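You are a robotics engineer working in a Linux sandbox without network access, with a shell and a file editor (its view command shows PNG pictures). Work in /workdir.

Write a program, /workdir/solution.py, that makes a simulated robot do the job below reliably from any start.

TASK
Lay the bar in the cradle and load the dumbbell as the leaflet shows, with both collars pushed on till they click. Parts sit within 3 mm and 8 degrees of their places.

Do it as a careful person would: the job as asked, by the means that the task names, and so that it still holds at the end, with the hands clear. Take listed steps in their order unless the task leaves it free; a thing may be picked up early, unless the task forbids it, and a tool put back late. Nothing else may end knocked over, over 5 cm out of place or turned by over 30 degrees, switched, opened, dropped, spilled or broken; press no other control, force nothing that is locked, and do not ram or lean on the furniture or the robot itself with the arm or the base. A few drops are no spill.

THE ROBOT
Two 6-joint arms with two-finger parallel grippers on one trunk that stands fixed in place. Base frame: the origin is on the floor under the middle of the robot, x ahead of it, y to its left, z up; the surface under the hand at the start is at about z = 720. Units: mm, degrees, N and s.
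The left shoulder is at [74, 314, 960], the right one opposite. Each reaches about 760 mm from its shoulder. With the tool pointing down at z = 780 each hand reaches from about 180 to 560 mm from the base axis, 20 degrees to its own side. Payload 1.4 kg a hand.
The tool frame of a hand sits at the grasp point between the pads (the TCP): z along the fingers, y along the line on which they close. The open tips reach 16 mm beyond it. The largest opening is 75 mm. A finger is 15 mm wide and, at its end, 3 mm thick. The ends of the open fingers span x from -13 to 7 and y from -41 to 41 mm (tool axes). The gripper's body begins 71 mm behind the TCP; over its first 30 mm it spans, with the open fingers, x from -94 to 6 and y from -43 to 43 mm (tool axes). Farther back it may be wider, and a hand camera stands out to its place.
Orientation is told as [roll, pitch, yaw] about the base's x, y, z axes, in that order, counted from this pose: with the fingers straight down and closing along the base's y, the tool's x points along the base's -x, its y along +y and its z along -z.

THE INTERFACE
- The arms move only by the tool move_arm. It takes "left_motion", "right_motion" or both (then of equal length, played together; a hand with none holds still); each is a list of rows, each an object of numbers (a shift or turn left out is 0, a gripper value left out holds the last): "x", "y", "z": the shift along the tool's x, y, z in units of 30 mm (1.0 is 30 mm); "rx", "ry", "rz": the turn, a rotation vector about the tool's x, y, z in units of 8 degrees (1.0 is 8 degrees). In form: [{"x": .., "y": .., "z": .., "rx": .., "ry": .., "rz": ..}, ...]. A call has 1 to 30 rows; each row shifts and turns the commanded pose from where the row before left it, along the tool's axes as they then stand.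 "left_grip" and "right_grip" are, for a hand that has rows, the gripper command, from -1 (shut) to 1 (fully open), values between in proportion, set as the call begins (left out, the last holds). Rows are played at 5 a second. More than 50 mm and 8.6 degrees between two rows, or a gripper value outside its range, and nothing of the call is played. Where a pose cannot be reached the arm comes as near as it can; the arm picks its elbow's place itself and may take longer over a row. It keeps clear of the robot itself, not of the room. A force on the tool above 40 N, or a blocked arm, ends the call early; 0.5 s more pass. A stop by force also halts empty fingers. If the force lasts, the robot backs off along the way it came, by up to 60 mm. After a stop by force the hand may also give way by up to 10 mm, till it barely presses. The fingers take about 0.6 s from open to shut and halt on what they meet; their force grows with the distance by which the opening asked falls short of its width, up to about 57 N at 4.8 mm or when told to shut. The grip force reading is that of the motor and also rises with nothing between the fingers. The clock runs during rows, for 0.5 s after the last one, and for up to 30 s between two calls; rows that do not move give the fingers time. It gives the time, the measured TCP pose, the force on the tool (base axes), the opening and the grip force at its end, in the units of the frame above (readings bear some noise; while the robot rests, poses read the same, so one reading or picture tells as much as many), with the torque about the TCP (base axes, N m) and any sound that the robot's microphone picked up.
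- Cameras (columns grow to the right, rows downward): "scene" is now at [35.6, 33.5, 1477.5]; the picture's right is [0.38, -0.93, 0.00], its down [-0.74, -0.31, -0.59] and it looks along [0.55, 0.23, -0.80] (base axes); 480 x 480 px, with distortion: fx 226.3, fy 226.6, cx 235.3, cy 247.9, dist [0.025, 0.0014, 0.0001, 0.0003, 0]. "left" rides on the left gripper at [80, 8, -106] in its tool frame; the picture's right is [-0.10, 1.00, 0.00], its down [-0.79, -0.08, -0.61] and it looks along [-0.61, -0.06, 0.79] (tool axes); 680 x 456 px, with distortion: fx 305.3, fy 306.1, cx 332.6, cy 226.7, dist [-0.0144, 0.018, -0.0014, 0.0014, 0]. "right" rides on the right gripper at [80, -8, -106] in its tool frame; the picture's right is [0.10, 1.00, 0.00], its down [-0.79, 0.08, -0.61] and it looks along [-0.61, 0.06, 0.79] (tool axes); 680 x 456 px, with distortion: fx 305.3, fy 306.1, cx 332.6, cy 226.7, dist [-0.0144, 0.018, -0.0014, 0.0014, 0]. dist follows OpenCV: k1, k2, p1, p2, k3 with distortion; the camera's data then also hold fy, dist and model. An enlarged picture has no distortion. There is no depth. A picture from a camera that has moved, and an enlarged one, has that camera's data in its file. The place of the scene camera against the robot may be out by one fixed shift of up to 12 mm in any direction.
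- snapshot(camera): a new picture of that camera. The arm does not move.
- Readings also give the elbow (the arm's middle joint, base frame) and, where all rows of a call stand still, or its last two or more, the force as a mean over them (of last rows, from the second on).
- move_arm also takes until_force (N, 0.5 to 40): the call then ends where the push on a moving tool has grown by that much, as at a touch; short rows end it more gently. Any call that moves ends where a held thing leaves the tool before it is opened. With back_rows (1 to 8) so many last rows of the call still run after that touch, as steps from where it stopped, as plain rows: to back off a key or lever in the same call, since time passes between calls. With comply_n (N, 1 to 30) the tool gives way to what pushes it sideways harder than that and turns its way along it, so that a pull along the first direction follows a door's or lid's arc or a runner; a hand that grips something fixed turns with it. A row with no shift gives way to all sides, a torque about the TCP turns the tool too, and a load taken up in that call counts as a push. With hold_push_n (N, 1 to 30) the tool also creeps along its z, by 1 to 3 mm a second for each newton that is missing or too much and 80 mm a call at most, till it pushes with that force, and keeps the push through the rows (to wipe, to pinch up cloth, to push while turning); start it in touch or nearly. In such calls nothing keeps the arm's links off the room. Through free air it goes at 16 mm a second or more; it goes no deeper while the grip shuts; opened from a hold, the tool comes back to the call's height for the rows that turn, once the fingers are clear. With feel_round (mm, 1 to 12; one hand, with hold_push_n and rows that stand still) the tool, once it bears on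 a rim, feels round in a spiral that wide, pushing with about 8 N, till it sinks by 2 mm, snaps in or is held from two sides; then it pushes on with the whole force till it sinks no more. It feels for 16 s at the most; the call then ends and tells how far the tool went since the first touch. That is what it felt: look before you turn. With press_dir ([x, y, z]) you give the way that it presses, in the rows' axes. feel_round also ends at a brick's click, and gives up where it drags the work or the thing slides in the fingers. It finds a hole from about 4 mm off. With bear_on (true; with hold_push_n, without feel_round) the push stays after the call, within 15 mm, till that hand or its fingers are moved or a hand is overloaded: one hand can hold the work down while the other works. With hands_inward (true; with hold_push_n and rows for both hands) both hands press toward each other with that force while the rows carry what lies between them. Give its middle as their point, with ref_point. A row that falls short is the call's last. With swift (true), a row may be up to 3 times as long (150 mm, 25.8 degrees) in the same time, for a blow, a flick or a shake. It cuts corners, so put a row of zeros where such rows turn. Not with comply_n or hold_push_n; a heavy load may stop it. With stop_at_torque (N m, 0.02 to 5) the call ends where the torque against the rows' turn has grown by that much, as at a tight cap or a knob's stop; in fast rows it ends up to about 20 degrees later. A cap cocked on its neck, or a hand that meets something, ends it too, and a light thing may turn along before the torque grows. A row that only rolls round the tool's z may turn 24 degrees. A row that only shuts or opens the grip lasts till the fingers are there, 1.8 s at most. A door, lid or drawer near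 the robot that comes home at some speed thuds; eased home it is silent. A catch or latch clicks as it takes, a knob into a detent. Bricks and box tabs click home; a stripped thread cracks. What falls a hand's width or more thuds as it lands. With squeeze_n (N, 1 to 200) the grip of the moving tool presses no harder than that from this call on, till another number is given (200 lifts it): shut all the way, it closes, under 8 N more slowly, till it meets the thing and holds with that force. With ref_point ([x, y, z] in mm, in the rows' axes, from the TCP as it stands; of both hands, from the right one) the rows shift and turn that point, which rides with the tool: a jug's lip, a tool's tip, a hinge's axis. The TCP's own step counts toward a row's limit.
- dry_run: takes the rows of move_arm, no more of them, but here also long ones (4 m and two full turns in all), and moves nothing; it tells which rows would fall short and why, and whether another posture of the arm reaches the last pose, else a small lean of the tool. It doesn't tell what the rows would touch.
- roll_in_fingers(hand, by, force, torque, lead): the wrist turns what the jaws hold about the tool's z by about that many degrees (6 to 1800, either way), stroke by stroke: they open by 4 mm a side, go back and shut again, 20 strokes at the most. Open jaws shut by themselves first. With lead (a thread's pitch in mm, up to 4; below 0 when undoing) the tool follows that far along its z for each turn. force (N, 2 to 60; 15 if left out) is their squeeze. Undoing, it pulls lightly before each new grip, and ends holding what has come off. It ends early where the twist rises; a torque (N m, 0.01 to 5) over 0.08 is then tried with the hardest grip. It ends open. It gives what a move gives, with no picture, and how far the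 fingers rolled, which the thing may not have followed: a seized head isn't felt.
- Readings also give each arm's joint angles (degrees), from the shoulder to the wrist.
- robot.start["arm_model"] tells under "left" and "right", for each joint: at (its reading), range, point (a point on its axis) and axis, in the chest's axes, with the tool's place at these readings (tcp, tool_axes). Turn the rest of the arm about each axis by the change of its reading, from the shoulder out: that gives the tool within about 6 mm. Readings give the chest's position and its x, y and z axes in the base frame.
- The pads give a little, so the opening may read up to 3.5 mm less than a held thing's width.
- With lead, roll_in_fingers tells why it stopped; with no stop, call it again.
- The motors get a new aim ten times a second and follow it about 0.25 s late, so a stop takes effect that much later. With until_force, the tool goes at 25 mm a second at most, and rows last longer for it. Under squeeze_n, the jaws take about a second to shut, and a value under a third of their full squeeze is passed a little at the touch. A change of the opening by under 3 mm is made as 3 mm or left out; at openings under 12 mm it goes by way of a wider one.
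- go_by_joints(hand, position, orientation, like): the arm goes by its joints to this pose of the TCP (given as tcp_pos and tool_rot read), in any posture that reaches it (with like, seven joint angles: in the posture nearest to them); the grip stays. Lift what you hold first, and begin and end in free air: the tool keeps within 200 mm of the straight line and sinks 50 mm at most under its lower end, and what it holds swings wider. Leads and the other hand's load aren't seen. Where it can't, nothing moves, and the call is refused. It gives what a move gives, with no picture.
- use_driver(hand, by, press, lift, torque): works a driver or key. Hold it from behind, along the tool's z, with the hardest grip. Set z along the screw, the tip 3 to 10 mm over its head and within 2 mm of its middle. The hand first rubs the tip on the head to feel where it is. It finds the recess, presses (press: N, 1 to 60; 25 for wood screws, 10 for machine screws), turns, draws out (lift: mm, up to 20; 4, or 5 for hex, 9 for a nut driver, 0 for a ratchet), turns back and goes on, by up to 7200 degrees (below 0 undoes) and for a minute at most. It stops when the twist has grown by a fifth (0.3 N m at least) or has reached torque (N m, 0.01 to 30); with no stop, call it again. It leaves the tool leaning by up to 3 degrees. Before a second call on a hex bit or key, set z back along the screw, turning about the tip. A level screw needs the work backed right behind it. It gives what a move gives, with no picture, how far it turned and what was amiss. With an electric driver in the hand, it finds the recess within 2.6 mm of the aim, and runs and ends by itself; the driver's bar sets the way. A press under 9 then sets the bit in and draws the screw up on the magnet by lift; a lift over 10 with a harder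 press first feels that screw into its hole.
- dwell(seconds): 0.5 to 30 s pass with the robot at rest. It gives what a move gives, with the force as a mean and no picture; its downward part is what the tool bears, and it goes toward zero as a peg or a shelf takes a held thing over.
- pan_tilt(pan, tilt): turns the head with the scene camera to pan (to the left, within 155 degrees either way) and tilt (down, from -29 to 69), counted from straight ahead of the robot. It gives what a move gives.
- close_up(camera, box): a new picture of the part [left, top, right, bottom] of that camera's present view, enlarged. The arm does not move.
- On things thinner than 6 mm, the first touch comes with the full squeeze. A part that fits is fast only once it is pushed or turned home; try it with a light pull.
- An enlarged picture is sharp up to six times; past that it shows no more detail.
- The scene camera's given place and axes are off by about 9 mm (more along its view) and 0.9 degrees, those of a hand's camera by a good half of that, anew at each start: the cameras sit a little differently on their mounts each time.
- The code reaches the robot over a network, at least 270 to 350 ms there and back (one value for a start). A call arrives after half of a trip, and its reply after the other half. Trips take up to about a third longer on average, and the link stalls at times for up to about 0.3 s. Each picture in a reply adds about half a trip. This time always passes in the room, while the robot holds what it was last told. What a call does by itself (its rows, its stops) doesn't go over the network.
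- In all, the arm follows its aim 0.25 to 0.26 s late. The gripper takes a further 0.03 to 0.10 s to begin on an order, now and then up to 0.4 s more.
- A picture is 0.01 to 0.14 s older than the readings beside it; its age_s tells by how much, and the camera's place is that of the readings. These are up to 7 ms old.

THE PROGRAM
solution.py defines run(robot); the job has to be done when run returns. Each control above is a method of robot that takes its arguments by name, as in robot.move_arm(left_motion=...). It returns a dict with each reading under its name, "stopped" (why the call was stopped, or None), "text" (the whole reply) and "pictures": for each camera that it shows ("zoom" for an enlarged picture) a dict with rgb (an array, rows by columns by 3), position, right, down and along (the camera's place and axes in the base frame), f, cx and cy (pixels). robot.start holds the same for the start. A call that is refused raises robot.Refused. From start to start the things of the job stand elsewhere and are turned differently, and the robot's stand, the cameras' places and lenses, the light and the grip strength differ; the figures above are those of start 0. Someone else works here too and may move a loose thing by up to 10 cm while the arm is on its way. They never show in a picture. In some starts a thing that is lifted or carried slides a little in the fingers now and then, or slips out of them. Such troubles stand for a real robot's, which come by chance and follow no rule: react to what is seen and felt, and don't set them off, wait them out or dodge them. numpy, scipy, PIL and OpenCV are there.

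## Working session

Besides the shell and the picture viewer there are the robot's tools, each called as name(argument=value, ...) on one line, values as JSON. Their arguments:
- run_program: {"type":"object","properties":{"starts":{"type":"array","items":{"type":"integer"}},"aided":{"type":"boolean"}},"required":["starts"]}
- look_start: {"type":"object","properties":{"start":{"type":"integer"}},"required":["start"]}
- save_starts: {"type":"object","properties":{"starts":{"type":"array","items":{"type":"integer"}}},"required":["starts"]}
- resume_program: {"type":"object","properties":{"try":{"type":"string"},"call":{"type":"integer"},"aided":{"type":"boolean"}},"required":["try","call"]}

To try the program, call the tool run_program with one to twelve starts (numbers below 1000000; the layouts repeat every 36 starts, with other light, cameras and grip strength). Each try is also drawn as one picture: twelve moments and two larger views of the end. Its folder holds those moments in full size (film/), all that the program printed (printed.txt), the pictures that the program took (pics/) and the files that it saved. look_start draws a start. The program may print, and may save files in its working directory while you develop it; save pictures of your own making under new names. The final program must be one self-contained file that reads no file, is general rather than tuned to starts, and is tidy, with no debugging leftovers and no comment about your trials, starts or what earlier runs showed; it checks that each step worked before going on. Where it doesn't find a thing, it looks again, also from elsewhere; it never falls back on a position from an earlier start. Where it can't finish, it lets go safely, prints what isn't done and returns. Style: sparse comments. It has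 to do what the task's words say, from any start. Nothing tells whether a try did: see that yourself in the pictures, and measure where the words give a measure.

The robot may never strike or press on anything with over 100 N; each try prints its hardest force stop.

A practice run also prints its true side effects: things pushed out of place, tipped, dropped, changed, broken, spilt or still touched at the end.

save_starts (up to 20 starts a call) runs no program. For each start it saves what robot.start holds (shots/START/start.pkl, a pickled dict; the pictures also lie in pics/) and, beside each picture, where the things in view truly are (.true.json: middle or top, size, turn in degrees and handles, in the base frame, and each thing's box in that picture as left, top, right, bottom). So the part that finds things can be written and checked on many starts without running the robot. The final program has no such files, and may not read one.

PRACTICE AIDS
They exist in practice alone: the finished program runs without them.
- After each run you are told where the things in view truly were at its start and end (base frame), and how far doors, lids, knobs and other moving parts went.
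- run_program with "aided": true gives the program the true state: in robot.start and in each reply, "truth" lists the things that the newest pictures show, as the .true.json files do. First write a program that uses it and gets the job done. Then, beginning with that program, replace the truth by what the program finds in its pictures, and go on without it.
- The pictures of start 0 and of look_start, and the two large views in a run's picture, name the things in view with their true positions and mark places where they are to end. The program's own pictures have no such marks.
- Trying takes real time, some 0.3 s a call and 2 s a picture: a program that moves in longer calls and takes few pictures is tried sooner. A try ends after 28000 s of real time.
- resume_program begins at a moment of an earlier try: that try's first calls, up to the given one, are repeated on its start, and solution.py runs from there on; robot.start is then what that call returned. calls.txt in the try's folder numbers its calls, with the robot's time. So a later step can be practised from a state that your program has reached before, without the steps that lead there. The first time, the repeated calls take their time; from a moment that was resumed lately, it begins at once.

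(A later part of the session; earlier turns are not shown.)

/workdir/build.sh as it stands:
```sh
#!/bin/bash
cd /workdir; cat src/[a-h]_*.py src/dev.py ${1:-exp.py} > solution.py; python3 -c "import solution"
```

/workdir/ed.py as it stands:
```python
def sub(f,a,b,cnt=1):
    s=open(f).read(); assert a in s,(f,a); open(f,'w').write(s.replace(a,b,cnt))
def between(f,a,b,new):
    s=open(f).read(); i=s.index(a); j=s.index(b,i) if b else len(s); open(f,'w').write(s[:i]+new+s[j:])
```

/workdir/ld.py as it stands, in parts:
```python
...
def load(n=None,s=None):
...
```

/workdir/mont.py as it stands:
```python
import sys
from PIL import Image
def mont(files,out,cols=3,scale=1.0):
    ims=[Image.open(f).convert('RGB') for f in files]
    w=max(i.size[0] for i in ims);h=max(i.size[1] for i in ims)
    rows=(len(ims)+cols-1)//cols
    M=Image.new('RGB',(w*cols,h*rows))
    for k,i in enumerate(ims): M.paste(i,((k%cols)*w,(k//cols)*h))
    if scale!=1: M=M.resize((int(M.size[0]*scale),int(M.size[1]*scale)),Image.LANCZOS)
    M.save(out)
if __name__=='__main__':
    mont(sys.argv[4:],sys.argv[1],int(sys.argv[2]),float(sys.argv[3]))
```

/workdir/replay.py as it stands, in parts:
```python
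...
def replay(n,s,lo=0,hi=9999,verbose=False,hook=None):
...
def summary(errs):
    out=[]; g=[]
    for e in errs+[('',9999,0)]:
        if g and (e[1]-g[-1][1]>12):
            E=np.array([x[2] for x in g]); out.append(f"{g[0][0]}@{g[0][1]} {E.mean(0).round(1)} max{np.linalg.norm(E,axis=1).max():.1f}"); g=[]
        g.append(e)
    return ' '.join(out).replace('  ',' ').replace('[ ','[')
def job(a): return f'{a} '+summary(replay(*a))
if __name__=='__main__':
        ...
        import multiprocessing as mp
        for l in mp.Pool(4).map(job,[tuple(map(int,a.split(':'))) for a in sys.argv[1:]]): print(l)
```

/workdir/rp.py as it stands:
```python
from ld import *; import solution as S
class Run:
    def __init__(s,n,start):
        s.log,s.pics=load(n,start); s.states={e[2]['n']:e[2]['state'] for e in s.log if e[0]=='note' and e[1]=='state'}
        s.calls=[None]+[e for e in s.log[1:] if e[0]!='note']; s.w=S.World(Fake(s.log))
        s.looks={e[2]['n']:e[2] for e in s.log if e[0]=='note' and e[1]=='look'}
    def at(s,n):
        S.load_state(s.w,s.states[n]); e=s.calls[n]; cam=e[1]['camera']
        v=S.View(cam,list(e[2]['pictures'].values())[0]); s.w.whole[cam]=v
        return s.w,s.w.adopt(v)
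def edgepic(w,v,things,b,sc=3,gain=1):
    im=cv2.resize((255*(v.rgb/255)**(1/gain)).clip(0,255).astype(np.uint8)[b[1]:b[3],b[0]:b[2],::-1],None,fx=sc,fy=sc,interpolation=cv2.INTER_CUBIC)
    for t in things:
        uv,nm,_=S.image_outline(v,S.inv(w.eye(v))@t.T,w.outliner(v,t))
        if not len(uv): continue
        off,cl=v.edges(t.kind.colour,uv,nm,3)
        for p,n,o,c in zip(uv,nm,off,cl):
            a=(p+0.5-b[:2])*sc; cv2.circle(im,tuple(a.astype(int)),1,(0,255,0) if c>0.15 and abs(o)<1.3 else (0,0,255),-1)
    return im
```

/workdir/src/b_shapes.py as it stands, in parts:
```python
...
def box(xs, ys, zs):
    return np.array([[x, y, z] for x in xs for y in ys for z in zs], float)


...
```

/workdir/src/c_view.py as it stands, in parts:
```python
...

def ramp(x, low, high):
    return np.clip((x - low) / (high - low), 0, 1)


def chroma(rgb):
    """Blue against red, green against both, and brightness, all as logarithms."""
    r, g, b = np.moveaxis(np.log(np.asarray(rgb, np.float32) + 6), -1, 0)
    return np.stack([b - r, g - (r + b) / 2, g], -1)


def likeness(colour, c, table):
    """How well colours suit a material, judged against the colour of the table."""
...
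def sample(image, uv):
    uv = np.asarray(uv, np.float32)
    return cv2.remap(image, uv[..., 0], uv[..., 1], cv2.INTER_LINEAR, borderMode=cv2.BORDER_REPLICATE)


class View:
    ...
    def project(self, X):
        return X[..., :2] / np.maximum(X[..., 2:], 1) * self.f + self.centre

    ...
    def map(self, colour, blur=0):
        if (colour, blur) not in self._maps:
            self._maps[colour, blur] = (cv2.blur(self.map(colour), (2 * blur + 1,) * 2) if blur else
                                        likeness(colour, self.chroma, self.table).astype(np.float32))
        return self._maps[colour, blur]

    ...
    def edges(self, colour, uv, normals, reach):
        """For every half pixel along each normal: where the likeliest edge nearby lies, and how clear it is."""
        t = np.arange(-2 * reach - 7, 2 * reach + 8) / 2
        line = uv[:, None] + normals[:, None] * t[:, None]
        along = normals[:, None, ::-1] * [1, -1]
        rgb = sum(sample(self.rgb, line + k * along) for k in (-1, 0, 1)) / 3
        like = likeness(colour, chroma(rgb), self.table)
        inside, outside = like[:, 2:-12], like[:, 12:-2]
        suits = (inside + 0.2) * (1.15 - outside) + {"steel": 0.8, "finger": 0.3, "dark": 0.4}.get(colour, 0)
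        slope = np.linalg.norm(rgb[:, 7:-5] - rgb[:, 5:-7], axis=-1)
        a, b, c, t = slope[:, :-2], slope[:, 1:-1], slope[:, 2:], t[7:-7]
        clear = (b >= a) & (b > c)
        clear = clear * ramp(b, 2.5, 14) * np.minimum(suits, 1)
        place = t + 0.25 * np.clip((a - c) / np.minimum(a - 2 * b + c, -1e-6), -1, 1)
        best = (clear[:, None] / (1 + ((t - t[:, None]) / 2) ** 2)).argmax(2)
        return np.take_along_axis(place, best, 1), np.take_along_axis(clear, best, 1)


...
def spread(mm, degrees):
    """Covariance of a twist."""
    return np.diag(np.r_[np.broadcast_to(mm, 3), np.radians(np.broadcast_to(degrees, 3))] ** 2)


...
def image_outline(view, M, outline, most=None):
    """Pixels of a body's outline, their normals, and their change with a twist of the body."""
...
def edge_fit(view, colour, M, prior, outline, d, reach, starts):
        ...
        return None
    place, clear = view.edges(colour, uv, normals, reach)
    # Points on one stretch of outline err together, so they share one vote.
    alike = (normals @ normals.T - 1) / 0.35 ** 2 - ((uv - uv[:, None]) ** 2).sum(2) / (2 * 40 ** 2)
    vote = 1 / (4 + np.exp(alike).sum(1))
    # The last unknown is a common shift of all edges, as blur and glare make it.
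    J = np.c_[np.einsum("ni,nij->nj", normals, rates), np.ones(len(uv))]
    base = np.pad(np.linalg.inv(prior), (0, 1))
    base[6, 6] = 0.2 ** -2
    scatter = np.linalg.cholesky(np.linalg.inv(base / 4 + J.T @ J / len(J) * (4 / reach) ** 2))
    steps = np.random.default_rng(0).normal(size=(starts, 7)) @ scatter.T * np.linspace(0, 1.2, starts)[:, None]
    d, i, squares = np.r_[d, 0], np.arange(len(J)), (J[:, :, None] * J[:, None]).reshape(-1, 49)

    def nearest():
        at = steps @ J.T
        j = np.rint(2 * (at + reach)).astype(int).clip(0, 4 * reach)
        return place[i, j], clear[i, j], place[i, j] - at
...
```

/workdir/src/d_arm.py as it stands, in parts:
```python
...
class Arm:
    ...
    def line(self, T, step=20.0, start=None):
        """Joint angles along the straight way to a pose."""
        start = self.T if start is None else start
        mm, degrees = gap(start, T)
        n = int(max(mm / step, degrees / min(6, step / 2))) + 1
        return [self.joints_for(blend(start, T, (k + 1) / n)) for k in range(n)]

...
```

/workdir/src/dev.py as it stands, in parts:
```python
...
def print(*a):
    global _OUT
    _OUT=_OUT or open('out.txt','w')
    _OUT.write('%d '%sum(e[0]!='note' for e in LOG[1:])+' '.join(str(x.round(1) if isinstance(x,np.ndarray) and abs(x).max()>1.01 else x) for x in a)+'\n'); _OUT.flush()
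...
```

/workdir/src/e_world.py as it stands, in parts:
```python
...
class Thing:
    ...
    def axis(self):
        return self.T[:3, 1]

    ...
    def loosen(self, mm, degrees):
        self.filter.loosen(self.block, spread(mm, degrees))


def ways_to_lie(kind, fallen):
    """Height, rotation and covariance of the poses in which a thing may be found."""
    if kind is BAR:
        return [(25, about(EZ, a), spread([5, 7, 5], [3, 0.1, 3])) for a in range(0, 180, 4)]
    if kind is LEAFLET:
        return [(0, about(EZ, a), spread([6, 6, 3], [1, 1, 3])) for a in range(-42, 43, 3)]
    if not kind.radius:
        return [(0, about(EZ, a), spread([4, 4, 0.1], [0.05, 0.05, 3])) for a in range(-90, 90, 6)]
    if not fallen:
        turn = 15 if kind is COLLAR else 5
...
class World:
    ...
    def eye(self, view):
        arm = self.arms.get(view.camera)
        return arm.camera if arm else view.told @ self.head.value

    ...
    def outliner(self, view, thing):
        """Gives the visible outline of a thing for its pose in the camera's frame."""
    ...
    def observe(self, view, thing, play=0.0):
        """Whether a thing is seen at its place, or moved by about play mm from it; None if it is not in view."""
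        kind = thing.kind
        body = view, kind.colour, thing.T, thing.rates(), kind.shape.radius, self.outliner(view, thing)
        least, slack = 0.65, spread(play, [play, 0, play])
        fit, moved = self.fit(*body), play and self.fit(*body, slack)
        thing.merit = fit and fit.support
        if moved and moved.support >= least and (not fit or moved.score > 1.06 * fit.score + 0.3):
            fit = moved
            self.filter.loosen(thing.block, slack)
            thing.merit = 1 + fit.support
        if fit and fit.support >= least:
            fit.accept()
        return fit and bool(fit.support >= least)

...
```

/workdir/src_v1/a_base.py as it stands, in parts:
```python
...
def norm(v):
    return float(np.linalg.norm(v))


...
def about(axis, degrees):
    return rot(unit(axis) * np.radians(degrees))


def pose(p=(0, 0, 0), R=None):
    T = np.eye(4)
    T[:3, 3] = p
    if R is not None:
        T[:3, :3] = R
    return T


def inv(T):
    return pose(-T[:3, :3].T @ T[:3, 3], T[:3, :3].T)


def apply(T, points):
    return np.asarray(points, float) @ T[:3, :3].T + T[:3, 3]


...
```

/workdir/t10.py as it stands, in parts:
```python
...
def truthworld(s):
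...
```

```bash
cd /workdir && python3 - <<'E'
import pickle,glob
for d in sorted(glob.glob('runs/*/log.pkl')):
    log=pickle.load(open(d,'rb')); n=0
    for e in log[1:]:
        if e[0]=='note': continue
        n+=1
        if e[2].get('heard'): print(d,n,repr(e[2]['heard']))
log=pickle.load(open('runs/025_start4/log.pkl','rb'))
print([e for e in log if e[0]!='note'][-1][2]['truth'])
E
python3 mont.py tmp/m.png 2 1 runs/025_start4/ov_013.jpg runs/025_start4/ov_015.jpg runs/025_start4/ov_017.jpg runs/025_start4/ov_020.jpg
```

```text
runs/025_start4/log.pkl 16 'snap'
[{'name': 'dumbbell bar', 'centre': [619.0, 191.0, 788.0], 'size': [184.0, 42.0, 42.0], 'yaw': 90.0, 'tilt': 34, 'foot_top_z': [759.0, 817.0]}, {'name': 'blue weight plate', 'centre': [620.0, 264.0, 787.0], 'size': [96.0, 96.0, 14.0], 'yaw': 0.0, 'tilt': 90, 'foot_top_z': [720.0, 853.0]}, {'name': 'yellow weight plate', 'centre': [620.0, 276.0, 787.0], 'size': [74.0, 74.0, 11.0], 'yaw': 0.0, 'tilt': 90, 'foot_top_z': [747.0, 827.0]}, {'name': 'blue weight plate', 'centre': [619.0, 118.0, 787.0], 'size': [96.0, 96.0, 14.0], 'yaw': 0.0, 'tilt': 90, 'foot_top_z': [720.0, 853.0]}, {'name': 'yellow weight plate', 'centre': [619.0, 105.0, 787.0], 'size': [74.0, 74.0, 11.0], 'yaw': 0.0, 'tilt': 90, 'foot_top_z': [735.0, 838.0]}, {'name': 'red collar', 'centre': [453.0, 495.0, 752.0], 'size': [44.0, 44.0, 22.0], 'yaw': 8.0, 'tilt': 90, 'foot_top_z': [728.0, 776.0]}, {'name': 'red collar', 'centre': [619.0, 88.0, 788.0], 'size': [44.0, 44.0, 22.0], 'yaw': 0.0, 'tilt': 90, 'foot_top_z': [758.0, 818.0]}, {'name': 'bar rest', 'centre': [450.0, 190.0, 737.0], 'size': [110.0, 52.0, 34.0], 'yaw': -90.0, 'tilt': 0, 'foot_top_z': [720.0, 754.0]}, {'name': 'plate rest', 'centre': [529.0, -54.0, 732.0], 'size': [176.0, 100.0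, 25.0], 'yaw': -78.0, 'tilt': 0, 'foot_top_z': [720.0, 745.0]}, {'name': 'leaflet', 'centre': [823.0, 307.0, 853.0], 'size': [420.0, 193.0, 265.0], 'yaw': -101.0, 'tilt': 0, 'foot_top_z': [720.0, 985.0]}, {'name': 'plate rest', 'centre': [464.0, 436.0, 735.0], 'size': [176.0, 100.0, 29.0], 'yaw': -82.0, 'tilt': 0, 'foot_top_z': [720.0, 749.0]}, {'name': 'blue wound rope', 'centre': [435.0, -606.0, 736.0], 'size': [57.0, 144.0, 33.0], 'yaw': -2.0, 'tilt': 0, 'foot_top_z': [720.0, 753.0]}, {'name': 'white rope tray', 'centre': [474.0, -395.0, 745.0], 'size': [158.0, 169.0, 50.0], 'yaw': -90.0, 'tilt': 0, 'foot_top_z': [720.0, 770.0]}]
```

View /workdir/tmp/m.png

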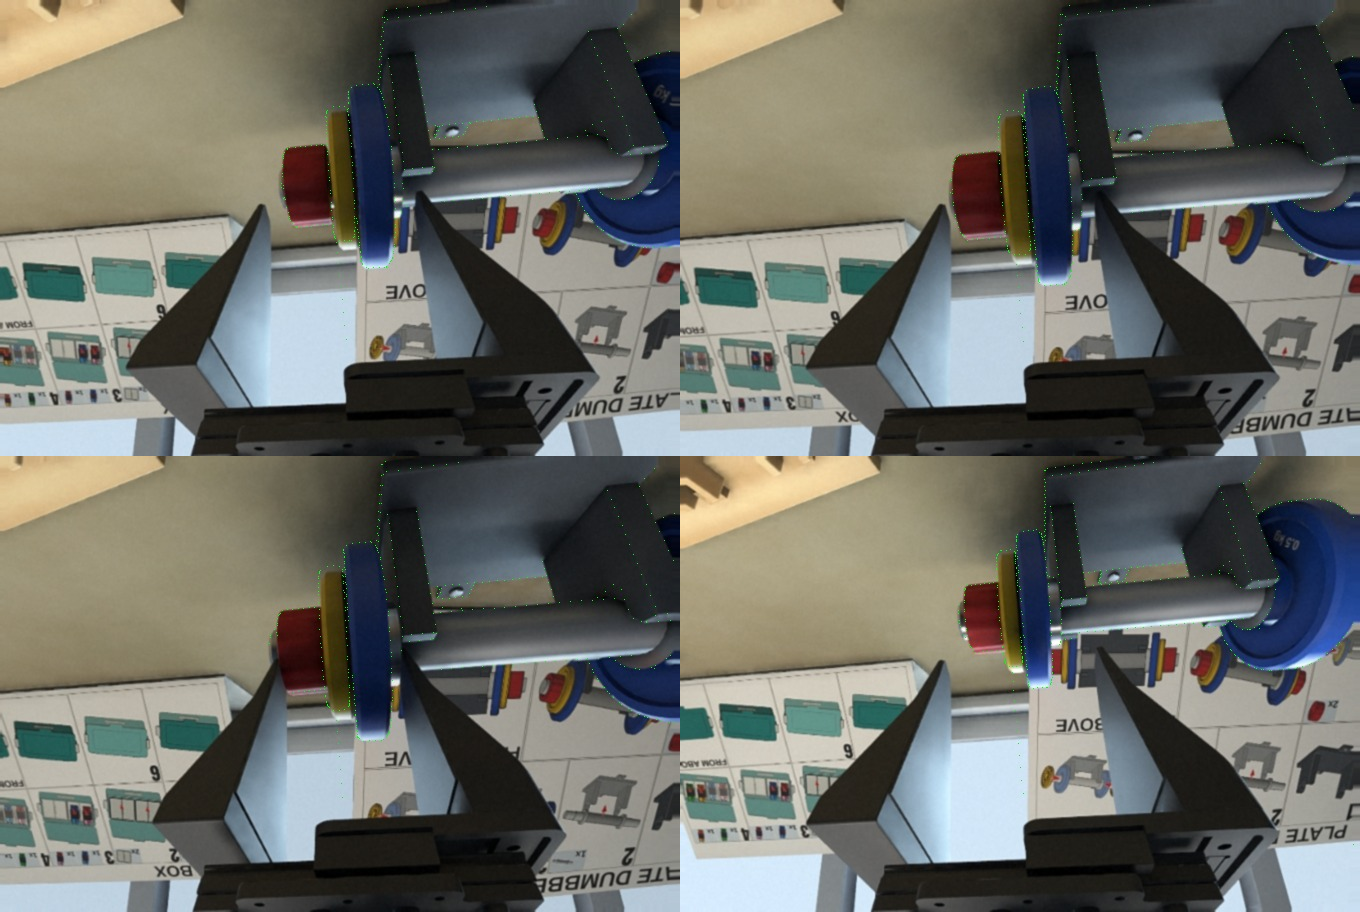

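```bash
cd /workdir && cat t15.py; python3 - <<'E'
from t10 import *
for s in range(36):
    w=truthworld(s); c=w.cradle.centre
    f=lambda t: f'{(t.centre-c)[:2].round().astype(int)}{np.degrees(np.arctan(-t.axis[0]/t.axis[1])):4.0f}'
    print(s,c[:2].astype(int),'Y',f(w.parts[S.YELLOW][0]),f(w.parts[S.YELLOW][1]),'B',f(w.parts[S.BLUE][1]),'bar',f(w.bar))
print(np.degrees(w.arms['left'].chain.range))
E
```

```text
from t10 import *
for s in range(36):
    w=truthworld(s); tr=json.load(open(f'shots/{s}/pics/000_scene.true.json'))['things']
    rests=[S.Shape([S.apply(S.pose([*x['centre'][:2],720],S.about(S.EZ,x['yaw'])),S.box((-88,88),(-50,50),(0,x['size'][2])))]) for x in tr if x['name']=='plate rest']
    out=[]
    for end in (-1,1):
        for k in (S.BLUE,):
            for off in (3,12,22):
                P=k.shape.points+w.cradle.centre+[0,end*(119+k.half+off),68]
                d=min(t.kind.shape.distance(S.apply(S.inv(t.T),P)).min() for t in sum(w.parts.values(),[]) if t.known and t is not w.parts[S.BLUE][1])
                out.append((round(d),round(min(r.distance(P).min() for r in rests))))
    if min(min(o) for o in out)<15: print(s,w.cradle.centre[:2],out)
0 [520 240] Y [ -49 -213] -10 [ -60 -272] -10 B [-122  223]  -4 bar [-54 134]  83
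1 [570 140] Y [-130 -149] -25 [-155 -203] -25 B [-60 207]  13 bar [-12 108] -83
2 [620 190] Y [-126 -171] -15 [-141 -229] -15 B [-143  137]  -4 bar [-56  -6]  81
3 [570 140] Y [ -98 -237]  26 [ -71 -291]  26 B [-88 120]  16 bar [ -27 -135]  83
4 [620 190] Y [-100 -183]  12 [ -88 -242]  12 B [-152  186]   8 bar [-86  16]  13
5 [470  90] Y [-151 -191]  13 [-138 -249]  13 B [-135  133] -39 bar [-119  -22] -18
6 [520 140] Y [ -80 -203]   3 [ -77 -262]   3 B [-97 134] -29 bar [-81  -1] -82
7 [470 140] Y [-180 -224]  39 [-142 -270]  39 B [-188  209]  -7 bar [-54  72] -52
8 [520 240] Y [-103 -148]  28 [ -74 -201]  28 B [-75 216] -17 bar [-61  54] -45
9 [520  90] Y [ -97 -123]  -6 [-104 -182]  -6 B [-111  212]  -8 bar [-86  49]  47
10 [520  40] Y [ -13 -155] -28 [ -42 -208] -28 B [-147  208]   2 bar [-93  53]   3
11 [470  90] Y [-171 -139]  -3 [-174 -199]  -3 B [-40 213]  -6 bar [-97  53]   5
12 [570 140] Y [ -64 -165] -31 [ -95 -217] -31 B [-176  193] -36 bar [-118  -16]  83
13 [570 190] Y [ -48 -149] -15 [ -64 -207] -15 B [-39 178]   7 bar [-99  36]   3
14 [470  40] Y [ -58 -194]  -3 [ -61 -254]  -3 B [-45 129]  16 bar [-88 -28] -19
15 [570 190] Y [-111 -201] -34 [-145 -250] -34 B [-98 227]  -0 bar [-48 135] -82
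16 [470  90] Y [ -46 -165] -11 [ -57 -224] -11 B [-83 226]   1 bar [-107   25]  -7
17 [470 140] Y [ -24 -234] -36 [ -59 -283] -36 B [-147  207] -11 bar [-154   66]  54
18 [470  40] Y [-140 -196]  -8 [-148 -255]  -8 B [  0 180]  21 bar [-65 -73]  58
19 [470 140] Y [-115 -219]  20 [ -95 -276]  20 B [-164  144] -25 bar [-132  -76] -45
20 [470 190] Y [-121 -188]  36 [ -86 -237]  36 B [-158  208]  10 bar [-55  41]  -7
21 [570  90] Y [ -36 -204]  11 [ -24 -263]  11 B [-76 154] -10 bar [-125 -123] -85
22 [520 190] Y [-175 -183]  28 [-146 -236]  28 B [-143  184]  -4 bar [-76  38] -28
23 [520  90] Y [ -35 -224]   7 [ -28 -284]   7 B [-64 201] -36 bar [-155   36] -53
24 [620 140] Y [-130 -184] -11 [-142 -243] -11 B [-104  204] -12 bar [-140   51] -78
25 [520 240] Y [-118 -228]  -2 [-120 -288]  -2 B [-119  150] -20 bar [-242   59]  -2
26 [570 240] Y [ -61 -176]  24 [ -36 -231]  24 B [-91 199]  27 bar [-103  100]  82
27 [520  90] Y [-111 -177]  -1 [-112 -237]  -1 B [-27 159]  34 bar [-107  -34]   6
28 [520 190] Y [-121 -205]  17 [-103 -263]  17 B [-185  198] -26 bar [-85 -17]  89
29 [620  40] Y [-145 -226] -17 [-163 -283] -17 B [-112  171] -27 bar [-122  -55]   1
30 [570 140] Y [-143 -196] -11 [-154 -254] -11 B [-53 145]  23 bar [-240  -35]  -2
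31 [470 190] Y [ -58 -243]  -2 [ -60 -303]  -2 B [-64 196] -23 bar [-118  -60] -18
32 [520  90] Y [ -63 -197] -35 [ -97 -247] -35 B [-44 199]  -1 bar [-98 114] -83
33 [570 240] Y [-158 -220] -15 [-173 -278] -15 B [-105  213] -13 bar [-144   -5] -18
34 [570 190] Y [ -52 -123]   2 [ -49 -183]   2 B [-154  204]  -2 bar [-58  24]  -8
35 [620  90] Y [-113 -227] -10 [-124 -286] -10 B [-79 202]  -1 bar [-134  -26]  29
[[-148.   173. ]
 [ -88.   118. ]
 [  18.5  175. ]
 [ -88.    88. ]
 [   2.   178. ]
 [-118.   118. ]]
```

```bash
cd /workdir && cat > t19.py <<'E'
from rp import *
def draw(r,n,centre,yaw,boxes,half=95,sc=3):
    w,v=r.at(n)
    for t in w.marks: 
        if t.known: w.observe(v,t)
    from t10 import truthworld
    C=truthworld(r.s).cradle.centre
    T=S.inv(w.eye(v))@w.cradle.T@S.pose(np.r_[centre,720]-C,S.about(S.EZ,yaw))
    c=v.project(S.apply(T,[0,0,15])).astype(int); x0,y0=np.clip(c-half,0,v.size-2*half)
    im=cv2.resize((255*(v.rgb/255)**0.8).clip(0,255).astype(np.uint8)[y0:y0+2*half,x0:x0+2*half,::-1],None,fx=sc,fy=sc,interpolation=cv2.INTER_CUBIC)
    for b in boxes:
        P=S.box(*b); uv=(v.project(S.apply(T,P))+.5-[x0,y0])*sc
        for i in range(8):
            for j in range(i):
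                if (P[i]!=P[j]).sum()==1: cv2.line(im,tuple(uv[i].astype(int)),tuple(uv[j].astype(int)),(0,0,255),1)
    return im
if __name__=='__main__':
    r=Run(23,11); r.s=11; print(sorted(r.looks))
    B=[((-50,50),(-12,12),(6,29))]; Y=[((-40,40),(-10,10),(6,25))]
    ims=[draw(r,n,[430,303],-6,B) for n in (52,73,81)]+[draw(r,n,[299,-49],-3,Y) for n in (107,140,150) if n in r.looks]
    while len(ims)<6: ims.append(ims[-1]*0)
    cv2.imwrite('tmp/m.png',np.vstack([np.hstack(ims[:3]),np.hstack(ims[3:])]))
E
python3 t19.py
```

```text
[13, 15, 18, 23, 25, 29, 33, 35, 38, 42, 44, 46, 49, 52, 54, 59, 61, 63, 65, 67, 71, 73, 75, 78, 81, 83, 87, 89, 91, 93, 97, 99, 101, 104, 107, 109, 113, 115, 117, 119, 123, 125, 133, 140, 142, 145, 150, 152, 156, 158, 160, 164, 166, 175]
```

View /workdir/tmp/m.png

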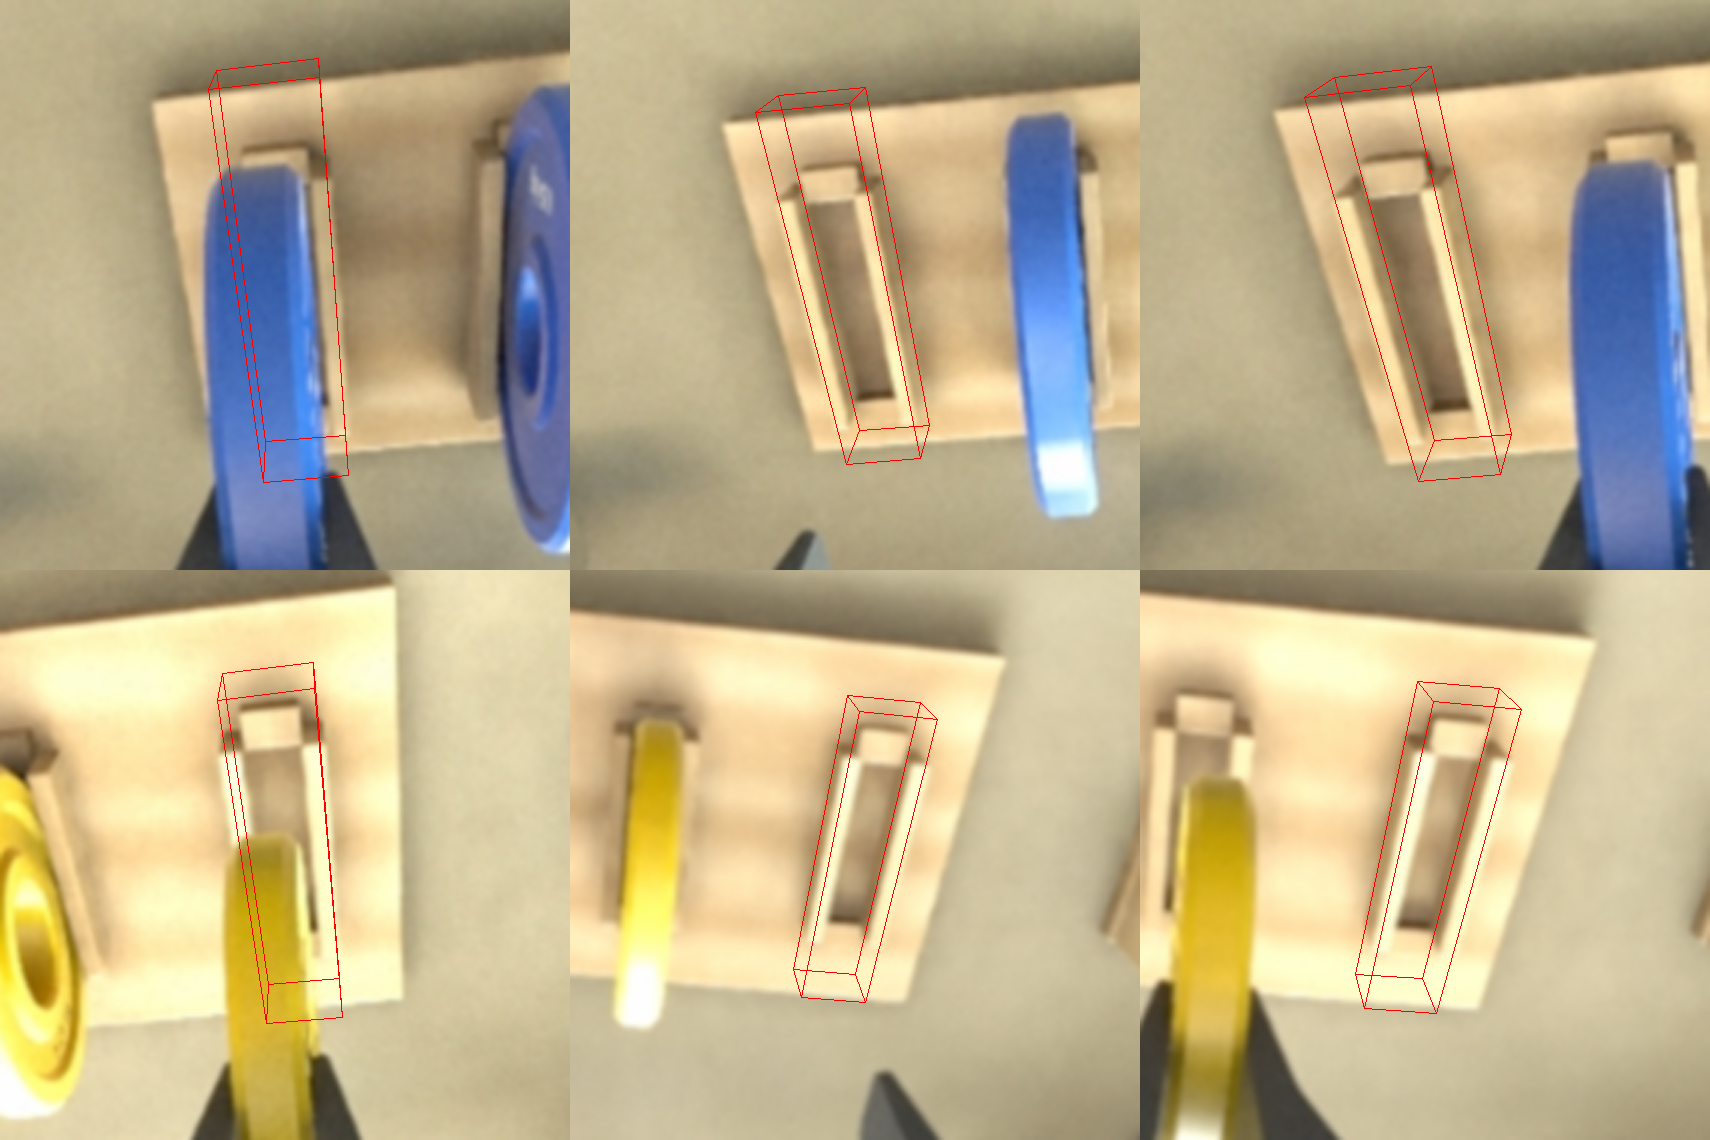

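```bash
cd /workdir && ./build.sh && sed -i 's/mp.Pool(4)/mp.Pool(2)/' replay.py && export OMP_NUM_THREADS=1 OPENBLAS_NUM_THREADS=1 && time python3 replay.py 15:11 15:30 15:4 23:11 23:4 23:7
python3 - <<'E'
from ed import *
f='src/c_view.py'
between(f,"        t = np.arange(-2 * reach - 7","        best = (clear[:, None]",'''        t = np.arange(-2 * reach - 7, 2 * reach + 8) / 2
        line = uv[:, None] + normals[:, None] * t[:, None]
        along = normals[:, None, ::-1] * [1, -1]
        rgb = sum(sample(self.rgb, line + k * along) for k in (-1, 0, 1)) / 3
        c = chroma(rgb)
        like = likeness(colour, c, self.table)
        sheen = 0.5 * ramp(c[..., 2] - self.table[2], 0.1, 0.3) * ramp(c[..., 0] - self.table[0], 0, 0.15)
        inside, outside = np.maximum(like, sheen * (colour in PAINTS))[:, 3:-11], like[:, 12:-2]
        suits = (inside + 0.2) * (1.15 - outside) + {"steel": 0.8, "finger": 0.3, "dark": 0.4}.get(colour, 0)
        slope = np.linalg.norm(rgb[:, 2:] - rgb[:, :-2], axis=-1)
        a, b, c, t = slope[:, 5:-7], slope[:, 6:-6], slope[:, 7:-5], t[7:-7]
        sharp = 1 - np.minimum(slope[:, 1:-11], slope[:, 11:-1]) / (b + 1e-6)
        clear = ((b >= a) & (b > c)) * ramp(b, 2.5, 14) * ramp(sharp, 0.35, 0.75) * np.minimum(suits, 1)
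        place = t + 0.25 * np.clip((a - c) / np.minimum(a - 2 * b + c, -1e-6), -1, 1)
''')
sub(f,"def ramp(",'PAINTS = ("blue", "yellow", "red")\n\n\ndef ramp(')
E
./build.sh && time python3 replay.py 15:11 15:30 15:4 23:11 23:4 23:7
```

```text
(15, 11) bar@28 [-0.  0.5 0.9] max2.0 blu@98 [0.4 -0.6 -0.9] max2.0 blu@164 [0.2 0.7 -1.2] max1.8 yel@197 [0.6 0.7 -0.8] max1.9 yel@246 [0.2 -0.2 -0.8] max1.2
(15, 30) bar@28 [0.6 0.4 -0.1] max1.6 blu@103 [0.4 -0.7 -0.6] max1.6 blu@136 [1.4 -0.1 -1.3] max2.3 yel@171 [1.4 -0. -1.5] max2.0
(15, 4) bar@32 [0.6 -0.5 0.2] max1.2 blu@66 [1. -0. -1.1] max2.1 blu@170 [1.  0.6 -1.3] max2.1 yel@211 [0.6 0.2 -1. ] max1.6
(23, 11) bar@29 [0.3 0.9 1. ] max2.1 blu@59 [0.4 -0.7 -0.8] max1.7 blu@87 [0.8 0.4 -1.4] max1.9 yel@113 [-0.  0.5 -0.7] max1.4 yel@156 [0.5 -0.1 -0.5] max1.1
(23, 4) bar@29 [0.7 -0.1 -0.6] max1.0 blu@56 [4.5 0.3 -3.8] max7.1 blu@107 [1.7 -0.1 -1.2] max2.3 yel@138 [0.4 0.1 -1. ] max1.2 yel@187 [1.5 0.3 -1.4] max2.5 yel@210 [2.4 0.4 -1.2] max3.2 col@262 [1.4 0.9 -2.6] max3.8
(23, 7) bar@27 [0.  0.1 -0.2] max0.4 blu@49 [1. -0.3 -0.9] max1.8 blu@78 [0.7 0.2 -1. ] max1.4 yel@103 [-0.3 0.3 -0.2] max1.0 yel@144 [0.5 0.2 -0.7] max1.1
(15, 11) bar@28 [-0.  0.5 0.9] max2.0 blu@98 [0.4 -0.6 -1. ] max2.0 blu@164 [0.4 0.6 -1.2] max1.9 yel@197 [0.5 0.7 -0.8] max1.8 yel@246 [0.2 -0.1 -0.7] max1.2
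(15, 30) bar@28 [0.6 0.5 0.1] max1.7 blu@103 [0.7 -0.6 -1. ] max1.9 blu@136 [1.3 0. -1.1] max2.1 yel@171 [0.4 -0.1 -0.7] max0.8
(15, 4) bar@32 [0.5 -0.5 0.3] max1.2 blu@66 [1.  0. -1.2] max2.2 blu@170 [1.  0.7 -1.4] max2.2 yel@211 [0.6 0.3 -1. ] max1.6
(23, 11) bar@29 [0.3 0.9 0.8] max2.0 blu@59 [0.4 -0.7 -0.8] max1.7 blu@87 [0.9 0.2 -1.5] max2.1 yel@113 [0.  0.4 -0.6] max1.1 yel@156 [0.5 0. -0.3] max1.0
(23, 4) bar@29 [0.7 -0.1 -0.5] max1.0 blu@56 [1.2 0.2 -1.2] max2.6 blu@107 [1.7 0.1 -1.4] max2.6 yel@138 [0.7 0. -1.1] max1.3 yel@187 [2.9 0.8 -1.1] max4.0 yel@210 [3.2 0.8 -1. ] max3.8 col@262 [0.7 0.4 -2. ] max2.8
(23, 7) bar@27 [-0.  0.2 -0. ] max0.6 blu@49 [0.9 -0.4 -0.7] max1.4 blu@78 [0.6 0.2 -0.9] max1.4 yel@103 [-0.2 0.3 -0.2] max0.9 yel@144 [0.7 0.2 -0.9] max1.3
real	0m59.979s
user	1m51.436s
sys	0m1.406s

real	1m11.852s
user	2m8.671s
sys	0m1.401s
```

```bash
cd /workdir && export OMP_NUM_THREADS=1 && cat > t20.py <<'E'
from replay import *
ims=[]
def hook(k,w,v,t):
    if k in map(int,sys.argv[3:]):
        uv,nm,_=S.image_outline(v,S.inv(w.eye(v))@t.T,w.outliner(v,t)); c=uv.mean(0).astype(int); b=np.r_[c-[35,90],c+[35,90]]; sc=5
        im=cv2.resize((255*(v.rgb/255)**.7).clip(0,255).astype(np.uint8)[b[1]:b[3],b[0]:b[2],::-1],None,fx=sc,fy=sc,interpolation=cv2.INTER_CUBIC)
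        for p in uv: cv2.circle(im,tuple(((p+.5-b[:2])*sc).astype(int)),1,(0,0,255),-1)
        ims.append(im)
replay(int(sys.argv[1]),int(sys.argv[2]),int(sys.argv[3])-8,int(sys.argv[-1]),True,hook)
cv2.imwrite('tmp/m.png',np.hstack(ims))
E
python3 t20.py 23 4 171 177 179 187
```

```text
165 cra73 blu78 blu89 yel92 col90 bar87 | yel [ -88. -242.  -21.] [-0.1  0.1 -0.5]
167 cra83 blu93 blu93 yel95 col99 bar91 | yel [ -88. -242.  -21.] [ 0.  -0.1 -0.4]
171 cra78 blu90 blu91 yel93 col94 bar84 | yel [ -88. -242.  -21.] [ 0.  -0.3 -0.4]
177 cra81 blu89 blu89 yel91 col98 bar84 | yel [ -90. -245.   21.] [-0.1  0.6  0.1] [  1.1  -8.3 162. ]
179 cra63 blu92 blu90 yel194 bar90 | yel [  -7. -136.   69.] [ 4.3  1.8 -0.8] [  1.5  -8.6 166. ]
184 cra74 blu88 blu100 yel93 bar83 | yel [ -11. -131.   -1.] [ 3.9  0.7 -0.6] [  1.5  -8.8 165.6]
187 cra71 blu75 blu100 yel93 bar82 | yel [  -8. -127.    1.] [ 2.9  1.4 -1.2] [  1.5  -8.8 165.4]
```

View /workdir/tmp/m.png

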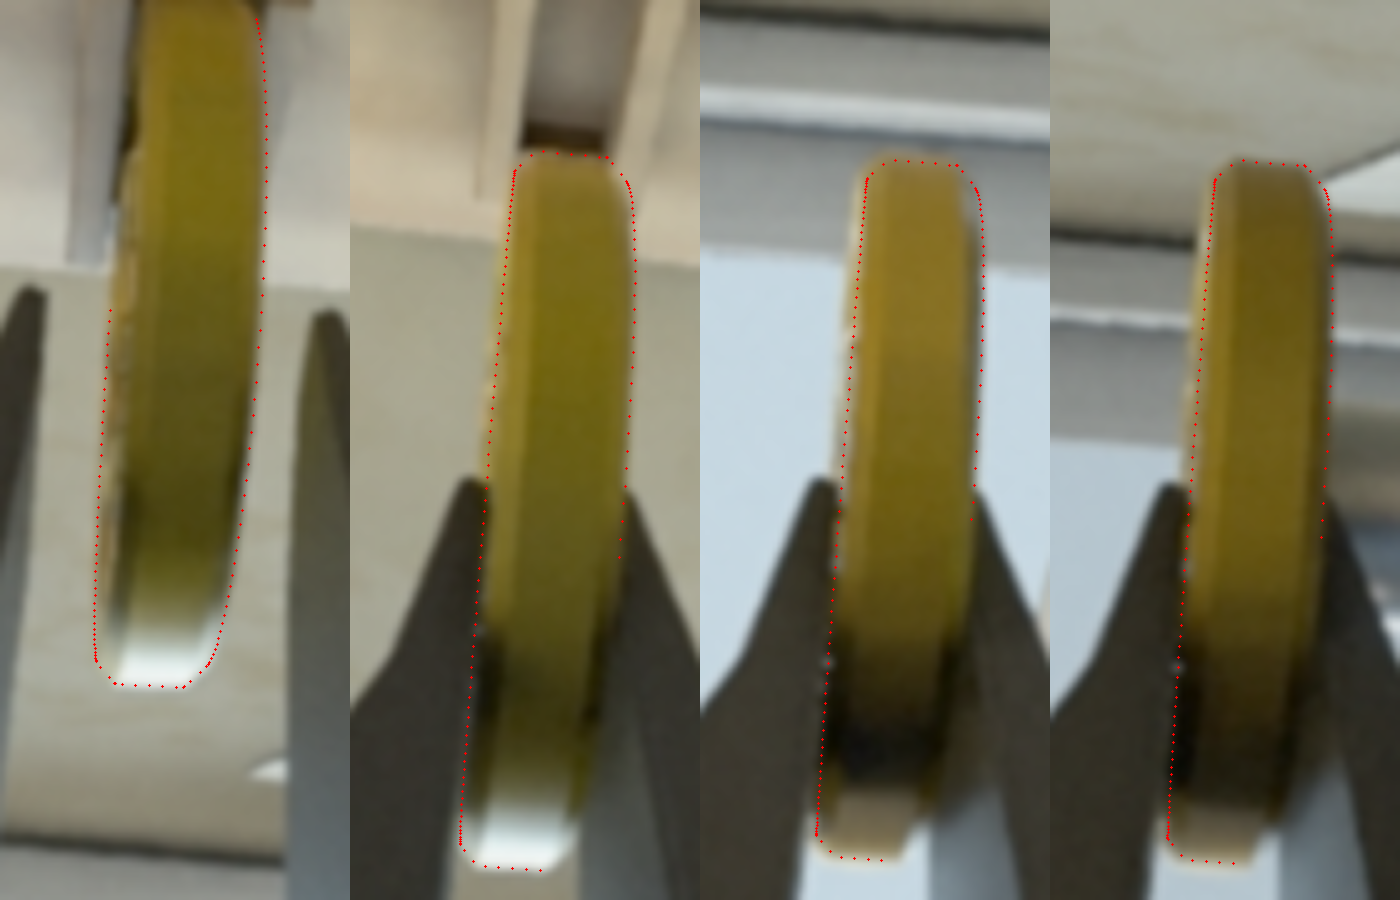

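```bash
cd /workdir && export OMP_NUM_THREADS=1 OPENBLAS_NUM_THREADS=1 && python3 - <<'E'
from ed import *
f='src/e_world.py'
sub(f,'''        self.filter.loosen(self.block, spread(mm, degrees))
''','''        self.filter.loosen(self.block, spread(mm, degrees))

    def slack(self, play):
        """Covariance of a slide between the fingers or over the table, or else of any move."""
        cov = spread(play, play)
        if self.holder or self.in_slot:
            normal = self.block.value[1 if self.holder else 2, :3]
            cov[:3, :3] -= play ** 2 * np.outer(normal, normal)
            cov[3:, 3:] = np.radians(play) ** 2 * np.outer(normal, normal)
        cov[4] = cov[:, 4] = 0
        return cov
''')
sub(f,"spread(play, [play, 0, play])","thing.slack(play)")
sub('src/c_view.py',"base[6, 6] = 0.2 ** -2","base[6, 6] = BIAS ** -2")
sub('src/c_view.py',"PAINTS =","import os; BIAS=float(os.environ.get('BIAS',0.2))\nPAINTS =")
f='replay.py'
sub(f,"def job(a): return f'{a} '+summary(replay(*a))","def job(a): e=replay(*a); return f'{a} '+summary(e),e")
sub(f,"        for l in mp.Pool(2).map(job,[tuple(map(int,a.split(':'))) for a in sys.argv[1:]]): print(l)",'''        R=mp.Pool(2).map(job,[tuple(map(int,a.split(':'))) for a in sys.argv[1:] if ':' in a],1)
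        if 'q' not in sys.argv: print(*[l for l,_ in R],sep='\\n')
        for k in ('bar','blu','yel','col'):
            E=np.array([x[2] for _,e in R for x in e if x[0]==k])
            if len(E): print(k,len(E),'mean',E.mean(0).round(2),'sd',E.std(0).round(2),'max',np.linalg.norm(E[:,::2],axis=1).max().round(1))''')
E
./build.sh; for b in 0.2 0.5; do echo $b; BIAS=$b python3 replay.py q 15:11 15:30 15:4 23:11 23:4 23:7; done
```

```text
0.2
bar 43 mean [0.32 0.37 0.4 ] sd [0.47 0.54 0.63] max 1.7
blu 93 mean [ 0.89 -0.05 -1.11] sd [0.51 0.48 0.34] max 2.6
yel 52 mean [ 0.9   0.38 -0.79] sd [1.04 0.47 0.35] max 3.5
col 4 mean [ 0.77  0.32 -1.99] sd [0.52 0.51 0.3 ] max 2.8
0.5
bar 43 mean [0.39 0.42 0.9 ] sd [0.43 0.58 0.59] max 2.1
blu 93 mean [ 0.86 -0.03 -1.08] sd [0.66 0.51 0.4 ] max 2.8
yel 52 mean [ 0.54  0.3  -0.64] sd [0.99 0.49 0.43] max 2.8
col 4 mean [ 0.63 -0.03 -1.98] sd [0.38 0.41 0.43] max 2.7
```

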